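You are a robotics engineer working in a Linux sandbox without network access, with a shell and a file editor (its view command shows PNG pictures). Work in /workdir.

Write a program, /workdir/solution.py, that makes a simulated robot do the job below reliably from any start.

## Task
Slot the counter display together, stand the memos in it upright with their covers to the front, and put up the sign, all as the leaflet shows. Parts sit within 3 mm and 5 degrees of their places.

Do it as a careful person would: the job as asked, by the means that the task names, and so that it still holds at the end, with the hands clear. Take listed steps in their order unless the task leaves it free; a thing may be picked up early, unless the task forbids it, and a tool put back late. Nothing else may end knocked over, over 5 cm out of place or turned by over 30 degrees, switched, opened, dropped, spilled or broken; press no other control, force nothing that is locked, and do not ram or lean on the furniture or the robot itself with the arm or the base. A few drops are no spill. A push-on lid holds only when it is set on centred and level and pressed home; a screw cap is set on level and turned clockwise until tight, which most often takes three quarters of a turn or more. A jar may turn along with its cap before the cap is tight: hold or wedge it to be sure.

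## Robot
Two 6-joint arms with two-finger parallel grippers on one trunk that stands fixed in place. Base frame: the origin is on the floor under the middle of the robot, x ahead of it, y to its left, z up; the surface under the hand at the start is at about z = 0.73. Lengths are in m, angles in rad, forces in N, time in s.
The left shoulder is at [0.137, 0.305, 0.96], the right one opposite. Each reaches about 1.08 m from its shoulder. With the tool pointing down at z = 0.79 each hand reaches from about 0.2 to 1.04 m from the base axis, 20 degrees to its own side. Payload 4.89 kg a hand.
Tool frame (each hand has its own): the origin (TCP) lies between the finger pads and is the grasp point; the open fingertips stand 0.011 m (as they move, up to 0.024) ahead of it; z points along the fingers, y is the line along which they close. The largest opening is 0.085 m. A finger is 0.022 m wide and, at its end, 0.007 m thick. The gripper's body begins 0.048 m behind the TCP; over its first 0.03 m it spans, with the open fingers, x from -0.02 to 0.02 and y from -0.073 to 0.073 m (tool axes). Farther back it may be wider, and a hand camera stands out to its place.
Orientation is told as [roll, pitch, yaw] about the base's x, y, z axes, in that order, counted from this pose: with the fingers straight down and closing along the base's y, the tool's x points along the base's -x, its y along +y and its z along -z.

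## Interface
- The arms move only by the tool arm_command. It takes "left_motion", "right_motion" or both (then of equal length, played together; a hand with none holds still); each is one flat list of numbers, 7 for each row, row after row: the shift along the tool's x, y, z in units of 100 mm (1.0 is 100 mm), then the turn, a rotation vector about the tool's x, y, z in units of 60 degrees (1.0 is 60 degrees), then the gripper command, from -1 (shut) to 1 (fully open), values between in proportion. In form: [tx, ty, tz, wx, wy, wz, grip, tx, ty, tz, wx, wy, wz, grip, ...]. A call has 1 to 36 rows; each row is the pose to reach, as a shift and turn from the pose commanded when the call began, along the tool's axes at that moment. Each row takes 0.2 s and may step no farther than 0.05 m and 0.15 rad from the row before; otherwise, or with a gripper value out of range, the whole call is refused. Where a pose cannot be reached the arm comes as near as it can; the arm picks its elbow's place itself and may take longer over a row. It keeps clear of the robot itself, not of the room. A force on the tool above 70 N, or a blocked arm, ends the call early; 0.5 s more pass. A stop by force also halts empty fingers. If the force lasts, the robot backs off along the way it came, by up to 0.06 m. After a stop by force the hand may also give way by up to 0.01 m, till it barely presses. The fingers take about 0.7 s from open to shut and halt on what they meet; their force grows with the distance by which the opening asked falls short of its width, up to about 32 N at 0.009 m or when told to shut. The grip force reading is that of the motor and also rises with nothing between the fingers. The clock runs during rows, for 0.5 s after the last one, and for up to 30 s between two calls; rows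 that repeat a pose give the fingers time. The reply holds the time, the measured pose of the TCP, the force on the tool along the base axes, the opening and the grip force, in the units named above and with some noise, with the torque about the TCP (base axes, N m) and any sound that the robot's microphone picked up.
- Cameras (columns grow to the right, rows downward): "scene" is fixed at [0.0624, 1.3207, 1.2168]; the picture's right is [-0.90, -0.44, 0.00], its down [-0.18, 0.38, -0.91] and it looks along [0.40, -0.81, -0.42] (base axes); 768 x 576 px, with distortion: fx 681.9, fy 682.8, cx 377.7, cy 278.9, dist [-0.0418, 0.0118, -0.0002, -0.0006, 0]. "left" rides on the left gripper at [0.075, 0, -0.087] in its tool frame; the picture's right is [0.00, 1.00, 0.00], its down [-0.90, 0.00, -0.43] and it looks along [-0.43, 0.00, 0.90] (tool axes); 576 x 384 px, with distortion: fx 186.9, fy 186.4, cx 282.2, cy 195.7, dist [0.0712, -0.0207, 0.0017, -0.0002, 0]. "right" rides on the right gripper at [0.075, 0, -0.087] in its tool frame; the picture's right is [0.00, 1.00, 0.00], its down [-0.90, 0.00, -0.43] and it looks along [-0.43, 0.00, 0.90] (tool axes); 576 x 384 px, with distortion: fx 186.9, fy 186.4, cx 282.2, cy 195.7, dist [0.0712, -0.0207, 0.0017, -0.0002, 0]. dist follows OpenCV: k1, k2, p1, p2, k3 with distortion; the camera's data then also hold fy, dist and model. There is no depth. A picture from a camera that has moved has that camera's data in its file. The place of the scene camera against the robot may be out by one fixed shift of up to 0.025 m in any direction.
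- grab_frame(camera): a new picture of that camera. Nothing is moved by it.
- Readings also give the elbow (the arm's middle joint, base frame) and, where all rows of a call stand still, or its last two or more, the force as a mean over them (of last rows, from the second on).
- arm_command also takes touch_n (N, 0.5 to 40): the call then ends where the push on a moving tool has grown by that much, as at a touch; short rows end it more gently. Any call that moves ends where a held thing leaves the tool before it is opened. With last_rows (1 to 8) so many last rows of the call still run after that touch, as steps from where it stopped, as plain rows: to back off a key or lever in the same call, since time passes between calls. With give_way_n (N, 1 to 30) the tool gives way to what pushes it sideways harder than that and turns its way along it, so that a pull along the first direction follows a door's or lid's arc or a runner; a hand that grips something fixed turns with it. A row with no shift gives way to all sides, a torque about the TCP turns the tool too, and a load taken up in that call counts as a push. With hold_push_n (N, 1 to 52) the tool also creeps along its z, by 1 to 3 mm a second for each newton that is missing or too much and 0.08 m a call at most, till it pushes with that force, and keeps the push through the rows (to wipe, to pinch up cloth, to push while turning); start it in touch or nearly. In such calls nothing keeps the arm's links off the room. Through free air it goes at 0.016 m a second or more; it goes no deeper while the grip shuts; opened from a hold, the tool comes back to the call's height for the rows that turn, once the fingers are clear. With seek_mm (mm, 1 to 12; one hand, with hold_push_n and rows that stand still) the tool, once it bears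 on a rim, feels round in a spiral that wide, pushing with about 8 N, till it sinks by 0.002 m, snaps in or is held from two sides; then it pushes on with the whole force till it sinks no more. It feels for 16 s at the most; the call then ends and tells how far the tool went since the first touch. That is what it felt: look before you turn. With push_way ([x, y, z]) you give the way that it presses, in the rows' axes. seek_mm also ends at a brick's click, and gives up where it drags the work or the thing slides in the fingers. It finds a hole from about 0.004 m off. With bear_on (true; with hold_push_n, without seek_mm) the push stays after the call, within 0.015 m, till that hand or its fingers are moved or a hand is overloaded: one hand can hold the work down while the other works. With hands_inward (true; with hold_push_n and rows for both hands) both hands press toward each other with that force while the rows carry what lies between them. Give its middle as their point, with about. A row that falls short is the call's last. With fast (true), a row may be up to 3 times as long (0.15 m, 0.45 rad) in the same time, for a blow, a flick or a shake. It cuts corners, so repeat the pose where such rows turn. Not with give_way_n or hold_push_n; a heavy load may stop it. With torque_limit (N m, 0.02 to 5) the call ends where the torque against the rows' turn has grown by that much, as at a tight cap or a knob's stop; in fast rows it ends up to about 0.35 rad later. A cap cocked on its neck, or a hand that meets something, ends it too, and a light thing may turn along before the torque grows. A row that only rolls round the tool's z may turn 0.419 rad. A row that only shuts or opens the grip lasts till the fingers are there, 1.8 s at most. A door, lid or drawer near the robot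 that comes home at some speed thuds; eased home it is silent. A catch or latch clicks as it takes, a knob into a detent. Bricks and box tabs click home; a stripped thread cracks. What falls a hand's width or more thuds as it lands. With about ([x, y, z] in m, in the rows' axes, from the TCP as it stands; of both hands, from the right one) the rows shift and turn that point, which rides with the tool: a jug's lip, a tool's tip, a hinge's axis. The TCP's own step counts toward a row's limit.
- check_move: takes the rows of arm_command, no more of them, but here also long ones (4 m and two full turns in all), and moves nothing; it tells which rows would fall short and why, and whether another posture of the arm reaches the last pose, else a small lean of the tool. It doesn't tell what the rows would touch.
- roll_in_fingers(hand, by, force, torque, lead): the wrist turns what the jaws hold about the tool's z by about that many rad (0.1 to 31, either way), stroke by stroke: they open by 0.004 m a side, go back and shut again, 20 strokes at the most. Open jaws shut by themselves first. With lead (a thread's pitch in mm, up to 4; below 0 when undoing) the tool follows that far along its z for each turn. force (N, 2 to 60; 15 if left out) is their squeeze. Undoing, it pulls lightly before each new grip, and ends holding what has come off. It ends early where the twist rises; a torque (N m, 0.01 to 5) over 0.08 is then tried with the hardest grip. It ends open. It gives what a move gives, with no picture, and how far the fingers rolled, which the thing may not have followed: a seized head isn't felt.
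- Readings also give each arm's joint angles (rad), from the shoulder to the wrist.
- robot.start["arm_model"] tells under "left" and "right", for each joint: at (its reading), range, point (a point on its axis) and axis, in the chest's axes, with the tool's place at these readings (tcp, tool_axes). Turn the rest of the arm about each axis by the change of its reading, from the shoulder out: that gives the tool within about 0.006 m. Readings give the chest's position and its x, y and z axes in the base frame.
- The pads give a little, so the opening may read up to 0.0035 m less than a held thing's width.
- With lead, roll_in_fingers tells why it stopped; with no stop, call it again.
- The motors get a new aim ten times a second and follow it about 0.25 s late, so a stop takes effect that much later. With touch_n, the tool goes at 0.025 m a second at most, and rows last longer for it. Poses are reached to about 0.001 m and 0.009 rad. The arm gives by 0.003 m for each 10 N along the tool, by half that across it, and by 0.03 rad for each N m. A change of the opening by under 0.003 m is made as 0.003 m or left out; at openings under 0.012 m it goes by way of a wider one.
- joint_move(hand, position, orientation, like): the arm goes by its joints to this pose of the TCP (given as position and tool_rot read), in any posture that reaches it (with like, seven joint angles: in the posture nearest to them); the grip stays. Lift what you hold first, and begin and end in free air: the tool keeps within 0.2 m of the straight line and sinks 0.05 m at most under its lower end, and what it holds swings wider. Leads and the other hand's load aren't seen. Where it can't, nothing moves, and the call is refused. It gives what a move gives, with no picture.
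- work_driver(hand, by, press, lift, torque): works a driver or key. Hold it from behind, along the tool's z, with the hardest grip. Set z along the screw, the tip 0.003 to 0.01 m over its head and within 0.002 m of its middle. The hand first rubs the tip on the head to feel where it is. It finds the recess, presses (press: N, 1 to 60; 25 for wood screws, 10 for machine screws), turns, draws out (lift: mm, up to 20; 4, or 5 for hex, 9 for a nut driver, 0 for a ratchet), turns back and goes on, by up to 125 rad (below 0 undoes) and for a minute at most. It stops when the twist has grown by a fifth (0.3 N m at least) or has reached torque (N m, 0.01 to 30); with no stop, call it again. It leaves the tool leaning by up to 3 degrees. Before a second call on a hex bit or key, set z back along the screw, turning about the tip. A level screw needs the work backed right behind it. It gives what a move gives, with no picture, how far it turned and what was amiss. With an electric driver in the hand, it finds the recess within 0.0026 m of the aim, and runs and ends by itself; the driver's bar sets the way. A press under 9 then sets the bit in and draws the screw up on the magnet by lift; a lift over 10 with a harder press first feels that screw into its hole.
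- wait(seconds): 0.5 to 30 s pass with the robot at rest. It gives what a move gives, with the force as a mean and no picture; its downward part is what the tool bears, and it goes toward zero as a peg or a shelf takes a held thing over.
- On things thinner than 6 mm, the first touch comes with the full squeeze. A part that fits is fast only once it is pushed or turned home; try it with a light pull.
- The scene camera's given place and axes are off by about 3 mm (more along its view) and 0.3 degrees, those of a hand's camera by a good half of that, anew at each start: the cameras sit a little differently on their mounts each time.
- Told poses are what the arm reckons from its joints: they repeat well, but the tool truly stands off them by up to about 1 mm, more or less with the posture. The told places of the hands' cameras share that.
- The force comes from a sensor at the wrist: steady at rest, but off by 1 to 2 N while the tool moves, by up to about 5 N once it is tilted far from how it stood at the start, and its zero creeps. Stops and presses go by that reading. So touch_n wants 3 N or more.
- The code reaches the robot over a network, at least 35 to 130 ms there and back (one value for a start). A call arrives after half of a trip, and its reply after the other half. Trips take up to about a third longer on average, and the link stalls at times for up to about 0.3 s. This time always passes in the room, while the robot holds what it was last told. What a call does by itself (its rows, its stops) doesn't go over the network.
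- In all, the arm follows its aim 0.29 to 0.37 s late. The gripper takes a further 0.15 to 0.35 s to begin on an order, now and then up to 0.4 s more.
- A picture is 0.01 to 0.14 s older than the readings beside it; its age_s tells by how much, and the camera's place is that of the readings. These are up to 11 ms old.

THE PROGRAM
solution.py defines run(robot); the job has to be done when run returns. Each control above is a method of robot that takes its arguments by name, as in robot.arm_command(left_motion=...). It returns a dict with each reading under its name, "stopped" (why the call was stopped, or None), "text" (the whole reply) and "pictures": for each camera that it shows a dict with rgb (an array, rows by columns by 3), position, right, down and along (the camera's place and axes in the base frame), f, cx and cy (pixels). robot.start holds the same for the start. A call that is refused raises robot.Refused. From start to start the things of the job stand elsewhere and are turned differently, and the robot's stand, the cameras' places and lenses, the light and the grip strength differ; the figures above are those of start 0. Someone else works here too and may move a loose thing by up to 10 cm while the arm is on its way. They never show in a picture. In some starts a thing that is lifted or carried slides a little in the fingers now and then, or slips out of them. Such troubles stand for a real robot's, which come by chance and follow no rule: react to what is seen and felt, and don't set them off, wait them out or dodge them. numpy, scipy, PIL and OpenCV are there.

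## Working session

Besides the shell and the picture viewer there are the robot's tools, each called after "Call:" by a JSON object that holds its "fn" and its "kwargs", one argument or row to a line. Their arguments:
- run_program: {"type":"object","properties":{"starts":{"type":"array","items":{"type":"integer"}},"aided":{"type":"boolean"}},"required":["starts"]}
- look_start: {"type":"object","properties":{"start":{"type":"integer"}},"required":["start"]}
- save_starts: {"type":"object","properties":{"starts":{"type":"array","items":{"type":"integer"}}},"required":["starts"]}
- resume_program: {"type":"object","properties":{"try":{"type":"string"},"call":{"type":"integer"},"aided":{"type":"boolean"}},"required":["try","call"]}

Start 0 reads:
clock: 0.0
left_position: [0.4153, 0.4956, 1.07]
left_tool_rot: [0.0, 0.0, 0.0]
left_force: [0.0, 0.0, 0.0]
left_torque: [0.0, 0.0, 0.0]
left_grip_width: 0.0853
left_finger_force: 0.1
left_joint angles: [-0.588, -0.365, 0.0, 2.051, 1.686, 1.571, -0.588]
left_elbow: [-0.0621, 0.3301, 1.3569]
right_position: [0.5594, 0.0421, 1.0399]
right_tool_rot: [0.0, -0.002, 0.0]
right_force: [0.0, 0.0, 0.0]
right_torque: [0.0, 0.0, 0.0]
right_grip_width: 0.0853
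right_finger_force: 0.0
right_joint angles: [0.548, 0.436, 0.0, 1.297, 1.735, 1.571, 0.548]
right_elbow: [0.2102, -0.3201, 1.345]
chest position: [-0.0001, 0.0, 0.9599]
chest axes: [[1.0, 0.0, 0.0], [0.0, 1.0, 0.0], [0.0, 0.0, 1.0]]
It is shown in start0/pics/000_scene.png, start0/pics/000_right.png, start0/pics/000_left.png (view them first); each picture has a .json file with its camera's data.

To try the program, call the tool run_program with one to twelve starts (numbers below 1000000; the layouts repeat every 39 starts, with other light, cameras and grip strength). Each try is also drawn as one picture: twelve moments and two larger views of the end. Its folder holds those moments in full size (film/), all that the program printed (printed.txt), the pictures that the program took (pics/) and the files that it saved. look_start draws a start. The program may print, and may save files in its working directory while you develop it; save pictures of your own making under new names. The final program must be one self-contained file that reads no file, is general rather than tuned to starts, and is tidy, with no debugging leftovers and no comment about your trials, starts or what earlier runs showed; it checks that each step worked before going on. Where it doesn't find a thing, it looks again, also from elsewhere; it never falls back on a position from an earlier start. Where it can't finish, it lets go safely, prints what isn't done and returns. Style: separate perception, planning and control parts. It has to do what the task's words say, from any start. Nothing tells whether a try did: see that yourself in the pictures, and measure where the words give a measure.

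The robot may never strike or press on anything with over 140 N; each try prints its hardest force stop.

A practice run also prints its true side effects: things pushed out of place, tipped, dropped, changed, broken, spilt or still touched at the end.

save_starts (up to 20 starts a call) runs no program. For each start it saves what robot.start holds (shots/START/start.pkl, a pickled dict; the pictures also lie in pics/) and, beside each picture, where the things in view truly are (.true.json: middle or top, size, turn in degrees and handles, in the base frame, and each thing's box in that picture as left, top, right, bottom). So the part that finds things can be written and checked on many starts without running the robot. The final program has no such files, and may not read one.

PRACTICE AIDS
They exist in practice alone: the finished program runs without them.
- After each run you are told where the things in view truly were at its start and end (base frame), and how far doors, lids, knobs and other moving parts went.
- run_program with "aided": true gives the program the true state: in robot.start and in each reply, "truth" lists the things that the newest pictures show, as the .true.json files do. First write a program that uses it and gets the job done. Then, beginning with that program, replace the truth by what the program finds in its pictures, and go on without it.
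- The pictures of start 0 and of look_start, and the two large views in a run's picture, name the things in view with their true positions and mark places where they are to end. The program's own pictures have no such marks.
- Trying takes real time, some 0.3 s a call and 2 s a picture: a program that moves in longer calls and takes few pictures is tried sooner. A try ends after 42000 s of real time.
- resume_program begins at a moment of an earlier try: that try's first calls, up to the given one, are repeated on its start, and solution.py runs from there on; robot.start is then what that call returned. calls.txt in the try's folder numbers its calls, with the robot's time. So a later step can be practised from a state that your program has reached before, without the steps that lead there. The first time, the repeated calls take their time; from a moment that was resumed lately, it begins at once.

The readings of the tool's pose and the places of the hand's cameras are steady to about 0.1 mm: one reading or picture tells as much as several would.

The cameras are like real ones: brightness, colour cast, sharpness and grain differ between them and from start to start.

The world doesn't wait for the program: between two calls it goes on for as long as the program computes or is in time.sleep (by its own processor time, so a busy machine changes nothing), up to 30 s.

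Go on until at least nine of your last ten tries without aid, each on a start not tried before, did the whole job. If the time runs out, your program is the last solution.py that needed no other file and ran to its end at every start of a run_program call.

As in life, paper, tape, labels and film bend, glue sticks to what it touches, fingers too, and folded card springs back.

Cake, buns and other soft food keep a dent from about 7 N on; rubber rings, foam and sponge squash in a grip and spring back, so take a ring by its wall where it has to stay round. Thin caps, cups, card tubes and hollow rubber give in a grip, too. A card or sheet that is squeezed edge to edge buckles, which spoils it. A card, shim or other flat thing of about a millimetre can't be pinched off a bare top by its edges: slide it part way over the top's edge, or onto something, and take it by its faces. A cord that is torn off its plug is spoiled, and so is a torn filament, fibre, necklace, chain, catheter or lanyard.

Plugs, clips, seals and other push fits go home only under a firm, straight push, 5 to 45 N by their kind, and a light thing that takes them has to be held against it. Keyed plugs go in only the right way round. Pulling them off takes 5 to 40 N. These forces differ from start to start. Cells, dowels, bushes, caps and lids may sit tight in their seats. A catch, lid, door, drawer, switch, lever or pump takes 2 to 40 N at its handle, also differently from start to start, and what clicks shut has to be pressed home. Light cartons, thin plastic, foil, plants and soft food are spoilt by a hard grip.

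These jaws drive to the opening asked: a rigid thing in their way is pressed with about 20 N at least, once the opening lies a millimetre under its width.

```bash
cd /workdir; ls -laR . | head -60; cat start0/pics/*.json; nproc; free -g; python3 -c "import cv2, scipy, numpy; print(cv2.__version__, scipy.__version__, numpy.__version__)"
```

```text
.:
total 16
drwxr-xr-x  4 agent agent 4096 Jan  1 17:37 .
drwxr-xr-x 22 root  root  4096 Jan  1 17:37 ..
drwxr-xr-x  2 agent agent 4096 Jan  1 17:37 pics
drwxr-xr-x  3 agent agent 4096 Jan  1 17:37 start0

./pics:
total 8
drwxr-xr-x 2 agent agent 4096 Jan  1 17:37 .
drwxr-xr-x 4 agent agent 4096 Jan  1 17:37 ..

./start0:
total 12
drwxr-xr-x 3 agent agent 4096 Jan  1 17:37 .
drwxr-xr-x 4 agent agent 4096 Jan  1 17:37 ..
drwxr-xr-x 2 agent agent 4096 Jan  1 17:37 pics

./start0/pics:
total 1276
drwxr-xr-x 2 agent agent   4096 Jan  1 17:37 .
drwxr-xr-x 3 agent agent   4096 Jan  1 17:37 ..
-rw-r--r-- 1 agent agent    274 Jan  1  1970 000_left.json
-rw-r--r-- 1 agent agent 326540 Jan  1  1970 000_left.png
-rw-r--r-- 1 agent agent    273 Jan  1  1970 000_right.json
-rw-r--r-- 1 agent agent 367212 Jan  1  1970 000_right.png
-rw-r--r-- 1 agent agent    279 Jan  1  1970 000_scene.json
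-rw-r--r-- 1 agent agent 587026 Jan  1  1970 000_scene.png
{"position": [0.3403, 0.4956, 1.158], "right": [-0.0008, 1.0, -0.0002], "down": [0.9026, 0.0007, 0.4304], "along": [0.4304, 0.0002, -0.9026], "f": 186.9, "cx": 282.2, "cy": 195.7, "fy": 186.4, "dist": [0.0712, -0.0207, 0.0017, -0.0002, 0], "model": "radial", "age_s": 0.019}{"position": [0.4836, 0.042, 1.1271], "right": [-0.0008, 1.0, 0.0014], "down": [0.9023, 0.0001, 0.4311], "along": [0.4311, 0.0016, -0.9023], "f": 186.9, "cx": 282.2, "cy": 195.7, "fy": 186.4, "dist": [0.0712, -0.0207, 0.0017, -0.0002, 0], "model": "radial", "age_s": 0.037}{"position": [0.0624, 1.3207, 1.2168], "right": [-0.8974, -0.4412, 0.0], "down": [-0.1849, 0.3761, -0.9079], "along": [0.4006, -0.8148, -0.4191], "f": 681.9, "cx": 377.7, "cy": 278.9, "fy": 682.8, "dist": [-0.0418, 0.0118, -0.0002, -0.0006, 0], "model": "radial", "age_s": 0.046}2
               total        used        free      shared  buff/cache   available
Mem:               3           0           3           0           0           3
Swap:              0           0           0
4.12.0 1.16.1 2.3.5
```

View /workdir/start0/pics/000_scene.png

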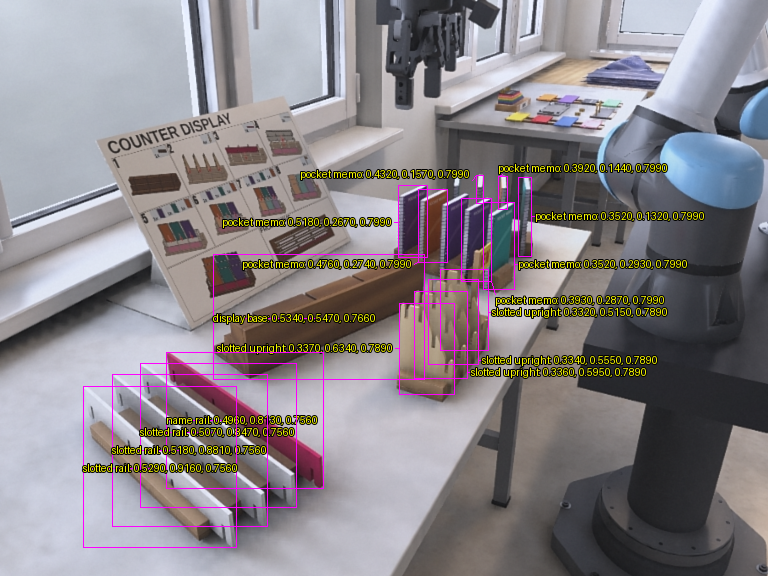

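View /workdir/start0/pics/000_right.png

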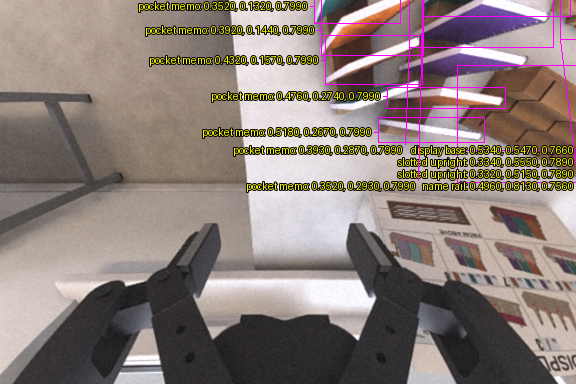

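View /workdir/start0/pics/000_left.png

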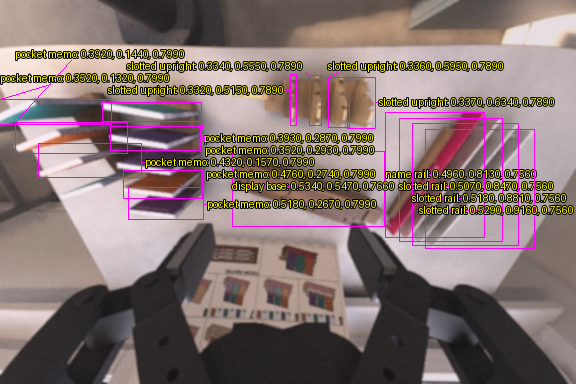

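Call:
{"fn": "save_starts", "kwargs": {
  "starts": [0,1,2,3,4,5,6,7,8,9,10,11,12,13,14,15,16,17,18,19]
}}

```text
shots/0: start.pkl, pics/000_scene.true.json, pics/000_right.true.json, pics/000_left.true.json
shots/1: start.pkl, pics/000_scene.true.json, pics/000_right.true.json, pics/000_left.true.json
shots/2: start.pkl, pics/000_scene.true.json, pics/000_right.true.json, pics/000_left.true.json
shots/3: start.pkl, pics/000_scene.true.json, pics/000_right.true.json, pics/000_left.true.json
shots/4: start.pkl, pics/000_scene.true.json, pics/000_right.true.json, pics/000_left.true.json
shots/5: start.pkl, pics/000_scene.true.json, pics/000_right.true.json, pics/000_left.true.json
shots/6: start.pkl, pics/000_scene.true.json, pics/000_right.true.json, pics/000_left.true.json
shots/7: start.pkl, pics/000_scene.true.json, pics/000_right.true.json, pics/000_left.true.json
shots/8: start.pkl, pics/000_scene.true.json, pics/000_right.true.json, pics/000_left.true.json
shots/9: start.pkl, pics/000_scene.true.json, pics/000_right.true.json, pics/000_left.true.json
shots/10: start.pkl, pics/000_scene.true.json, pics/000_right.true.json, pics/000_left.true.json
shots/11: start.pkl, pics/000_scene.true.json, pics/000_right.true.json, pics/000_left.true.json
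shots/12: start.pkl, pics/000_scene.true.json, pics/000_right.true.json, pics/000_left.true.json
shots/13: start.pkl, pics/000_scene.true.json, pics/000_right.true.json, pics/000_left.true.json
shots/14: start.pkl, pics/000_scene.true.json, pics/000_right.true.json, pics/000_left.true.json
shots/15: start.pkl, pics/000_scene.true.json, pics/000_right.true.json, pics/000_left.true.json
shots/16: start.pkl, pics/000_scene.true.json, pics/000_right.true.json, pics/000_left.true.json
shots/17: start.pkl, pics/000_scene.true.json, pics/000_right.true.json, pics/000_left.true.json
shots/18: start.pkl, pics/000_scene.true.json, pics/000_right.true.json, pics/000_left.true.json
shots/19: start.pkl, pics/000_scene.true.json, pics/000_right.true.json, pics/000_left.true.json
```

```bash
cd /workdir; ls -R shots/0; cat shots/0/pics/000_scene.true.json; echo; python3 -c "
import pickle
s=pickle.load(open('shots/0/start.pkl','rb'))
for k,v in s.items():
    if k=='pictures':
        for c,p in v.items(): print(c,{a:(b if a!='rgb' else b.shape) for a,b in p.items()})
    else: print(k,':',v)
"
```

```text
shots/0:
pics
start.pkl

shots/0/pics:
000_left.json
000_left.png
000_left.true.json
000_right.json
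000_right.png
000_right.true.json
000_scene.json
000_scene.png
000_scene.true.json
{"time_s": 0.0, "things": [{"name": "display base", "centre": [0.534, 0.547, 0.766], "size": [0.328, 0.089, 0.072], "yaw": 69.0, "tilt": 0, "foot_top_z": [0.73, 0.802], "box": [213, 254, 424, 379]}, {"name": "slotted upright", "centre": [0.337, 0.634, 0.789], "size": [0.004, 0.073, 0.106], "yaw": -92.0, "tilt": 1, "foot_top_z": [0.736, 0.842], "box": [399, 303, 454, 394]}, {"name": "slotted upright", "centre": [0.336, 0.595, 0.789], "size": [0.004, 0.073, 0.106], "yaw": -92.0, "tilt": 1, "foot_top_z": [0.736, 0.842], "box": [414, 291, 467, 378]}, {"name": "slotted upright", "centre": [0.334, 0.555, 0.789], "size": [0.004, 0.073, 0.106], "yaw": -92.0, "tilt": 1, "foot_top_z": [0.736, 0.842], "box": [428, 279, 478, 364]}, {"name": "slotted upright", "centre": [0.332, 0.515, 0.789], "size": [0.004, 0.073, 0.106], "yaw": -92.0, "tilt": 1, "foot_top_z": [0.736, 0.842], "box": [440, 269, 488, 350]}, {"name": "name rail", "centre": [0.496, 0.813, 0.756], "size": [0.288, 0.004, 0.04], "yaw": -18.0, "tilt": 0, "foot_top_z": [0.736, 0.776], "box": [166, 352, 323, 488]}, {"name": "slotted rail", "centre": [0.507, 0.847, 0.756], "size": [0.288, 0.004, 0.04], "yaw": -18.0, "tilt": 0, "foot_top_z": [0.736, 0.776], "box": [140, 363, 296, 507]}, {"name": "slotted rail", "centre": [0.518, 0.881, 0.756], "size": [0.288, 0.004, 0.04], "yaw": -18.0, "tilt": 0, "foot_top_z": [0.736, 0.776], "box": [112, 374, 267, 526]}, {"name": "slotted rail", "centre": [0.529, 0.916, 0.756], "size": [0.288, 0.004, 0.04], "yaw": -18.0, "tilt": 0, "foot_top_z": [0.736, 0.776], "box": [83, 386, 236, 547]}, {"name": "pocket memo", "centre": [0.476, 0.274, 0.799], "size": [0.081, 0.008, 0.127], "yaw": -99.0, "tilt": 0, "foot_top_z":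 [0.736, 0.863], "box": [418, 189, 447, 262]}, {"name": "pocket memo", "centre": [0.352, 0.132, 0.799], "size": [0.081, 0.008, 0.127], "yaw": -72.0, "tilt": 0, "foot_top_z": [0.736, 0.863], "box": [518, 177, 531, 256]}, {"name": "pocket memo", "centre": [0.393, 0.287, 0.799], "size": [0.081, 0.008, 0.127], "yaw": -99.0, "tilt": 0, "foot_top_z": [0.736, 0.863], "box": [461, 198, 491, 281]}, {"name": "pocket memo", "centre": [0.432, 0.157, 0.799], "size": [0.081, 0.008, 0.127], "yaw": -72.0, "tilt": 0, "foot_top_z": [0.736, 0.863], "box": [476, 175, 483, 203]}, {"name": "pocket memo", "centre": [0.352, 0.293, 0.799], "size": [0.081, 0.008, 0.127], "yaw": -99.0, "tilt": 0, "foot_top_z": [0.736, 0.863], "box": [483, 202, 514, 289]}, {"name": "pocket memo", "centre": [0.518, 0.267, 0.799], "size": [0.081, 0.008, 0.127], "yaw": -99.0, "tilt": 0, "foot_top_z": [0.736, 0.863], "box": [398, 185, 427, 257]}, {"name": "pocket memo", "centre": [0.392, 0.144, 0.799], "size": [0.081, 0.008, 0.127], "yaw": -72.0, "tilt": 0, "foot_top_z": [0.736, 0.863], "box": [498, 176, 507, 209]}]}
stopped : None
text : clock: 0.0
left_position: [0.4153, 0.4956, 1.07]
left_tool_rot: [0.0, 0.0, 0.0]
left_force: [0.0, 0.0, 0.0]
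left_torque: [0.0, 0.0, 0.0]
left_grip_width: 0.0853
left_finger_force: 0.1
left_joint angles: [-0.588, -0.365, 0.0, 2.051, 1.686, 1.571, -0.588]
left_elbow: [-0.0621, 0.3301, 1.3569]
right_position: [0.5594, 0.0421, 1.0399]
right_tool_rot: [0.0, -0.002, 0.0]
right_force: [0.0, 0.0, 0.0]
right_torque: [0.0, 0.0, 0.0]
right_grip_width: 0.0853
right_finger_force: 0.0
right_joint angles: [0.548, 0.436, 0.0, 1.297, 1.735, 1.571, 0.548]
right_elbow: [0.2102, -0.3201, 1.345]
chest position: [-0.0001, 0.0, 0.9599]
chest axes: [[1.0, 0.0, 0.0], [0.0, 1.0, 0.0], [0.0, 0.0, 1.0]]
clock : 0.0
left_position : [0.4153, 0.4956, 1.07]
left_tool_rot : [0.0, 0.0, 0.0]
left_force : [0.0, 0.0, 0.0]
left_torque : [0.0, 0.0, 0.0]
left_grip_width : 0.0853
left_finger_force : 0.1
left_joint angles : [-0.588, -0.365, 0.0, 2.051, 1.686, 1.571, -0.588]
left_elbow : [-0.0621, 0.3301, 1.3569]
right_position : [0.5594, 0.0421, 1.0399]
right_tool_rot : [0.0, -0.002, 0.0]
right_force : [0.0, 0.0, 0.0]
right_torque : [0.0, 0.0, 0.0]
right_grip_width : 0.0853
right_finger_force : 0.0
right_joint angles : [0.548, 0.436, 0.0, 1.297, 1.735, 1.571, 0.548]
right_elbow : [0.2102, -0.3201, 1.345]
chest position : [-0.0001, 0.0, 0.9599]
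chest axes : [[1.0, 0.0, 0.0], [0.0, 1.0, 0.0], [0.0, 0.0, 1.0]]
scene {'position': array([0.0624, 1.3207, 1.2168]), 'right': array([-0.8974, -0.4412,  0.    ]), 'down': array([-0.1849,  0.3761, -0.9079]), 'along': array([ 0.4006, -0.8148, -0.4191]), 'f': 681.9, 'cx': 377.7, 'cy': 278.9, 'fy': 682.8, 'dist': array([-0.0418,  0.0118, -0.0002, -0.0006,  0.    ]), 'model': 'radial', 'age_s': 0.046, 'rgb': (576, 768, 3)}
right {'position': array([0.4836, 0.042 , 1.1271]), 'right': array([-8.0e-04,  1.0e+00,  1.4e-03]), 'down': array([9.023e-01, 1.000e-04, 4.311e-01]), 'along': array([ 0.4311,  0.0016, -0.9023]), 'f': 186.9, 'cx': 282.2, 'cy': 195.7, 'fy': 186.4, 'dist': array([ 0.0712, -0.0207,  0.0017, -0.0002,  0.    ]), 'model': 'radial', 'age_s': 0.037, 'rgb': (384, 576, 3)}
left {'position': array([0.3403, 0.4956, 1.158 ]), 'right': array([-8.e-04,  1.e+00, -2.e-04]), 'down': array([9.026e-01, 7.000e-04, 4.304e-01]), 'along': array([ 4.304e-01,  2.000e-04, -9.026e-01]), 'f': 186.9, 'cx': 282.2, 'cy': 195.7, 'fy': 186.4, 'dist': array([ 0.0712, -0.0207,  0.0017, -0.0002,  0.    ]), 'model': 'radial', 'age_s': 0.019, 'rgb': (384, 576, 3)}
arm_model : {'left': {'at': [-0.588, -0.36495, 0.0, 2.05076, 1.68581, 1.5701, -0.58835], 'range': [[-2.96706, 2.96706], [-1.65806, 1.95477], [0.0, 0.0], [0.03491, 2.86234], [-1.15192, 4.76475], [-2.96706, 2.96706], [-3.05433, 3.05433]], 'point': [[0.06, 0.42, 0.0], [0.1365, 0.3052, 0.0], [0.1365, 0.3052, 0.0], [-0.0624, 0.33, 0.397], [0.2617, 0.546, 0.352], [0.3321, 0.4403, 0.352], [0.4154, 0.4958, 0.2521]], 'axis': [[0.0, 0.0, -1.0], [-0.5547, 0.8321, 0.0], [0.0, 0.0, 0.0], [-0.5547, 0.8321, 0.0], [0.5547, -0.8321, 0.0], [0.8321, 0.5547, 0.0001], [-0.0005, 0.0006, 1.0]], 'slides': [False, False, False, False, False, False, False], 'tcp':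 [0.4154, 0.4957, 0.11], 'tool_axes': [[-1.0, 0.0003, -0.0005], [0.0003, 1.0, -0.0006], [0.0005, -0.0006, -1.0]]}, 'right': {'at': [0.54856, 0.43668, 0.0, 1.29626, 1.73468, 1.57115, 0.54873], 'range': [[-2.96706, 2.96706], [-1.65806, 1.95477], [0.0, 0.0], [0.03491, 2.86234], [-1.15192, 4.76475], [-2.96706, 2.96706], [-3.05433, 3.05433]], 'point': [[0.06, -0.42, 0.0], [-0.012, -0.3023, 0.0], [-0.012, -0.3023, 0.0], [0.2097, -0.3203, 0.3851], [0.5398, -0.1185, 0.3218], [0.4736, -0.0102, 0.3218], [0.5591, 0.042, 0.2219]], 'axis': [[0.0, 0.0, 1.0], [-0.5215, 0.8533, 0.0], [0.0, 0.0, 0.0], [-0.5215, 0.8533, 0.0], [0.5215, -0.8533, 0.0], [-0.8533, -0.5215, -0.0016], [0.0015, 0.0006, -1.0]], 'slides': [False, False, False, False, False, False, False], 'tcp': [0.5593, 0.0421, 0.0799], 'tool_axes': [[-1.0, 0.0001, -0.0015], [0.0001, 1.0, 0.0006], [0.0015, 0.0006, -1.0]]}}
```

Call:
{"fn": "save_starts", "kwargs": {
  "starts": [20,21,22,23,24,25,26,27,28,29,30,31,32,33,34,35,36,37,38,39]
}}

```text
shots/20: start.pkl, pics/000_scene.true.json, pics/000_right.true.json, pics/000_left.true.json
shots/21: start.pkl, pics/000_scene.true.json, pics/000_right.true.json, pics/000_left.true.json
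shots/22: start.pkl, pics/000_scene.true.json, pics/000_right.true.json, pics/000_left.true.json
shots/23: start.pkl, pics/000_scene.true.json, pics/000_right.true.json, pics/000_left.true.json
shots/24: start.pkl, pics/000_scene.true.json, pics/000_right.true.json, pics/000_left.true.json
shots/25: start.pkl, pics/000_scene.true.json, pics/000_right.true.json, pics/000_left.true.json
shots/26: start.pkl, pics/000_scene.true.json, pics/000_right.true.json, pics/000_left.true.json
shots/27: start.pkl, pics/000_scene.true.json, pics/000_right.true.json, pics/000_left.true.json
shots/28: start.pkl, pics/000_scene.true.json, pics/000_right.true.json, pics/000_left.true.json
shots/29: start.pkl, pics/000_scene.true.json, pics/000_right.true.json, pics/000_left.true.json
shots/30: start.pkl, pics/000_scene.true.json, pics/000_right.true.json, pics/000_left.true.json
shots/31: start.pkl, pics/000_scene.true.json, pics/000_right.true.json, pics/000_left.true.json
shots/32: start.pkl, pics/000_scene.true.json, pics/000_right.true.json, pics/000_left.true.json
shots/33: start.pkl, pics/000_scene.true.json, pics/000_right.true.json, pics/000_left.true.json
shots/34: start.pkl, pics/000_scene.true.json, pics/000_right.true.json, pics/000_left.true.json
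shots/35: start.pkl, pics/000_scene.true.json, pics/000_right.true.json, pics/000_left.true.json
shots/36: start.pkl, pics/000_scene.true.json, pics/000_right.true.json, pics/000_left.true.json
shots/37: start.pkl, pics/000_scene.true.json, pics/000_right.true.json, pics/000_left.true.json
shots/38: start.pkl, pics/000_scene.true.json, pics/000_right.true.json, pics/000_left.true.json
shots/39: start.pkl, pics/000_scene.true.json, pics/000_right.true.json, pics/000_left.true.json
```

```bash
cd /workdir; mkdir -p v; python3 -c "
import cv2, numpy as np
for g in range(4):
    ims=[cv2.resize(cv2.imread(f'shots/{i}/pics/000_scene.png'),(640,480),interpolation=cv2.INTER_AREA) for i in range(g*9,g*9+9)]
    for k,im in enumerate(ims): cv2.putText(im,str(g*9+k),(5,25),0,0.8,(0,0,255),2)
    cv2.imwrite(f'v/sheet{g}.jpg',np.vstack([np.hstack(ims[r*3:r*3+3]) for r in range(3)]),[1,90])
im=cv2.imread('shots/0/pics/000_scene.png')
cv2.imwrite('v/a.png',cv2.resize(im[80:340,80:370],None,fx=4,fy=4,interpolation=cv2.INTER_CUBIC))
cv2.imwrite('v/b.png',cv2.resize(im[160:560,70:550],None,fx=3,fy=3,interpolation=cv2.INTER_CUBIC))
"
```

```text
(no output)
```

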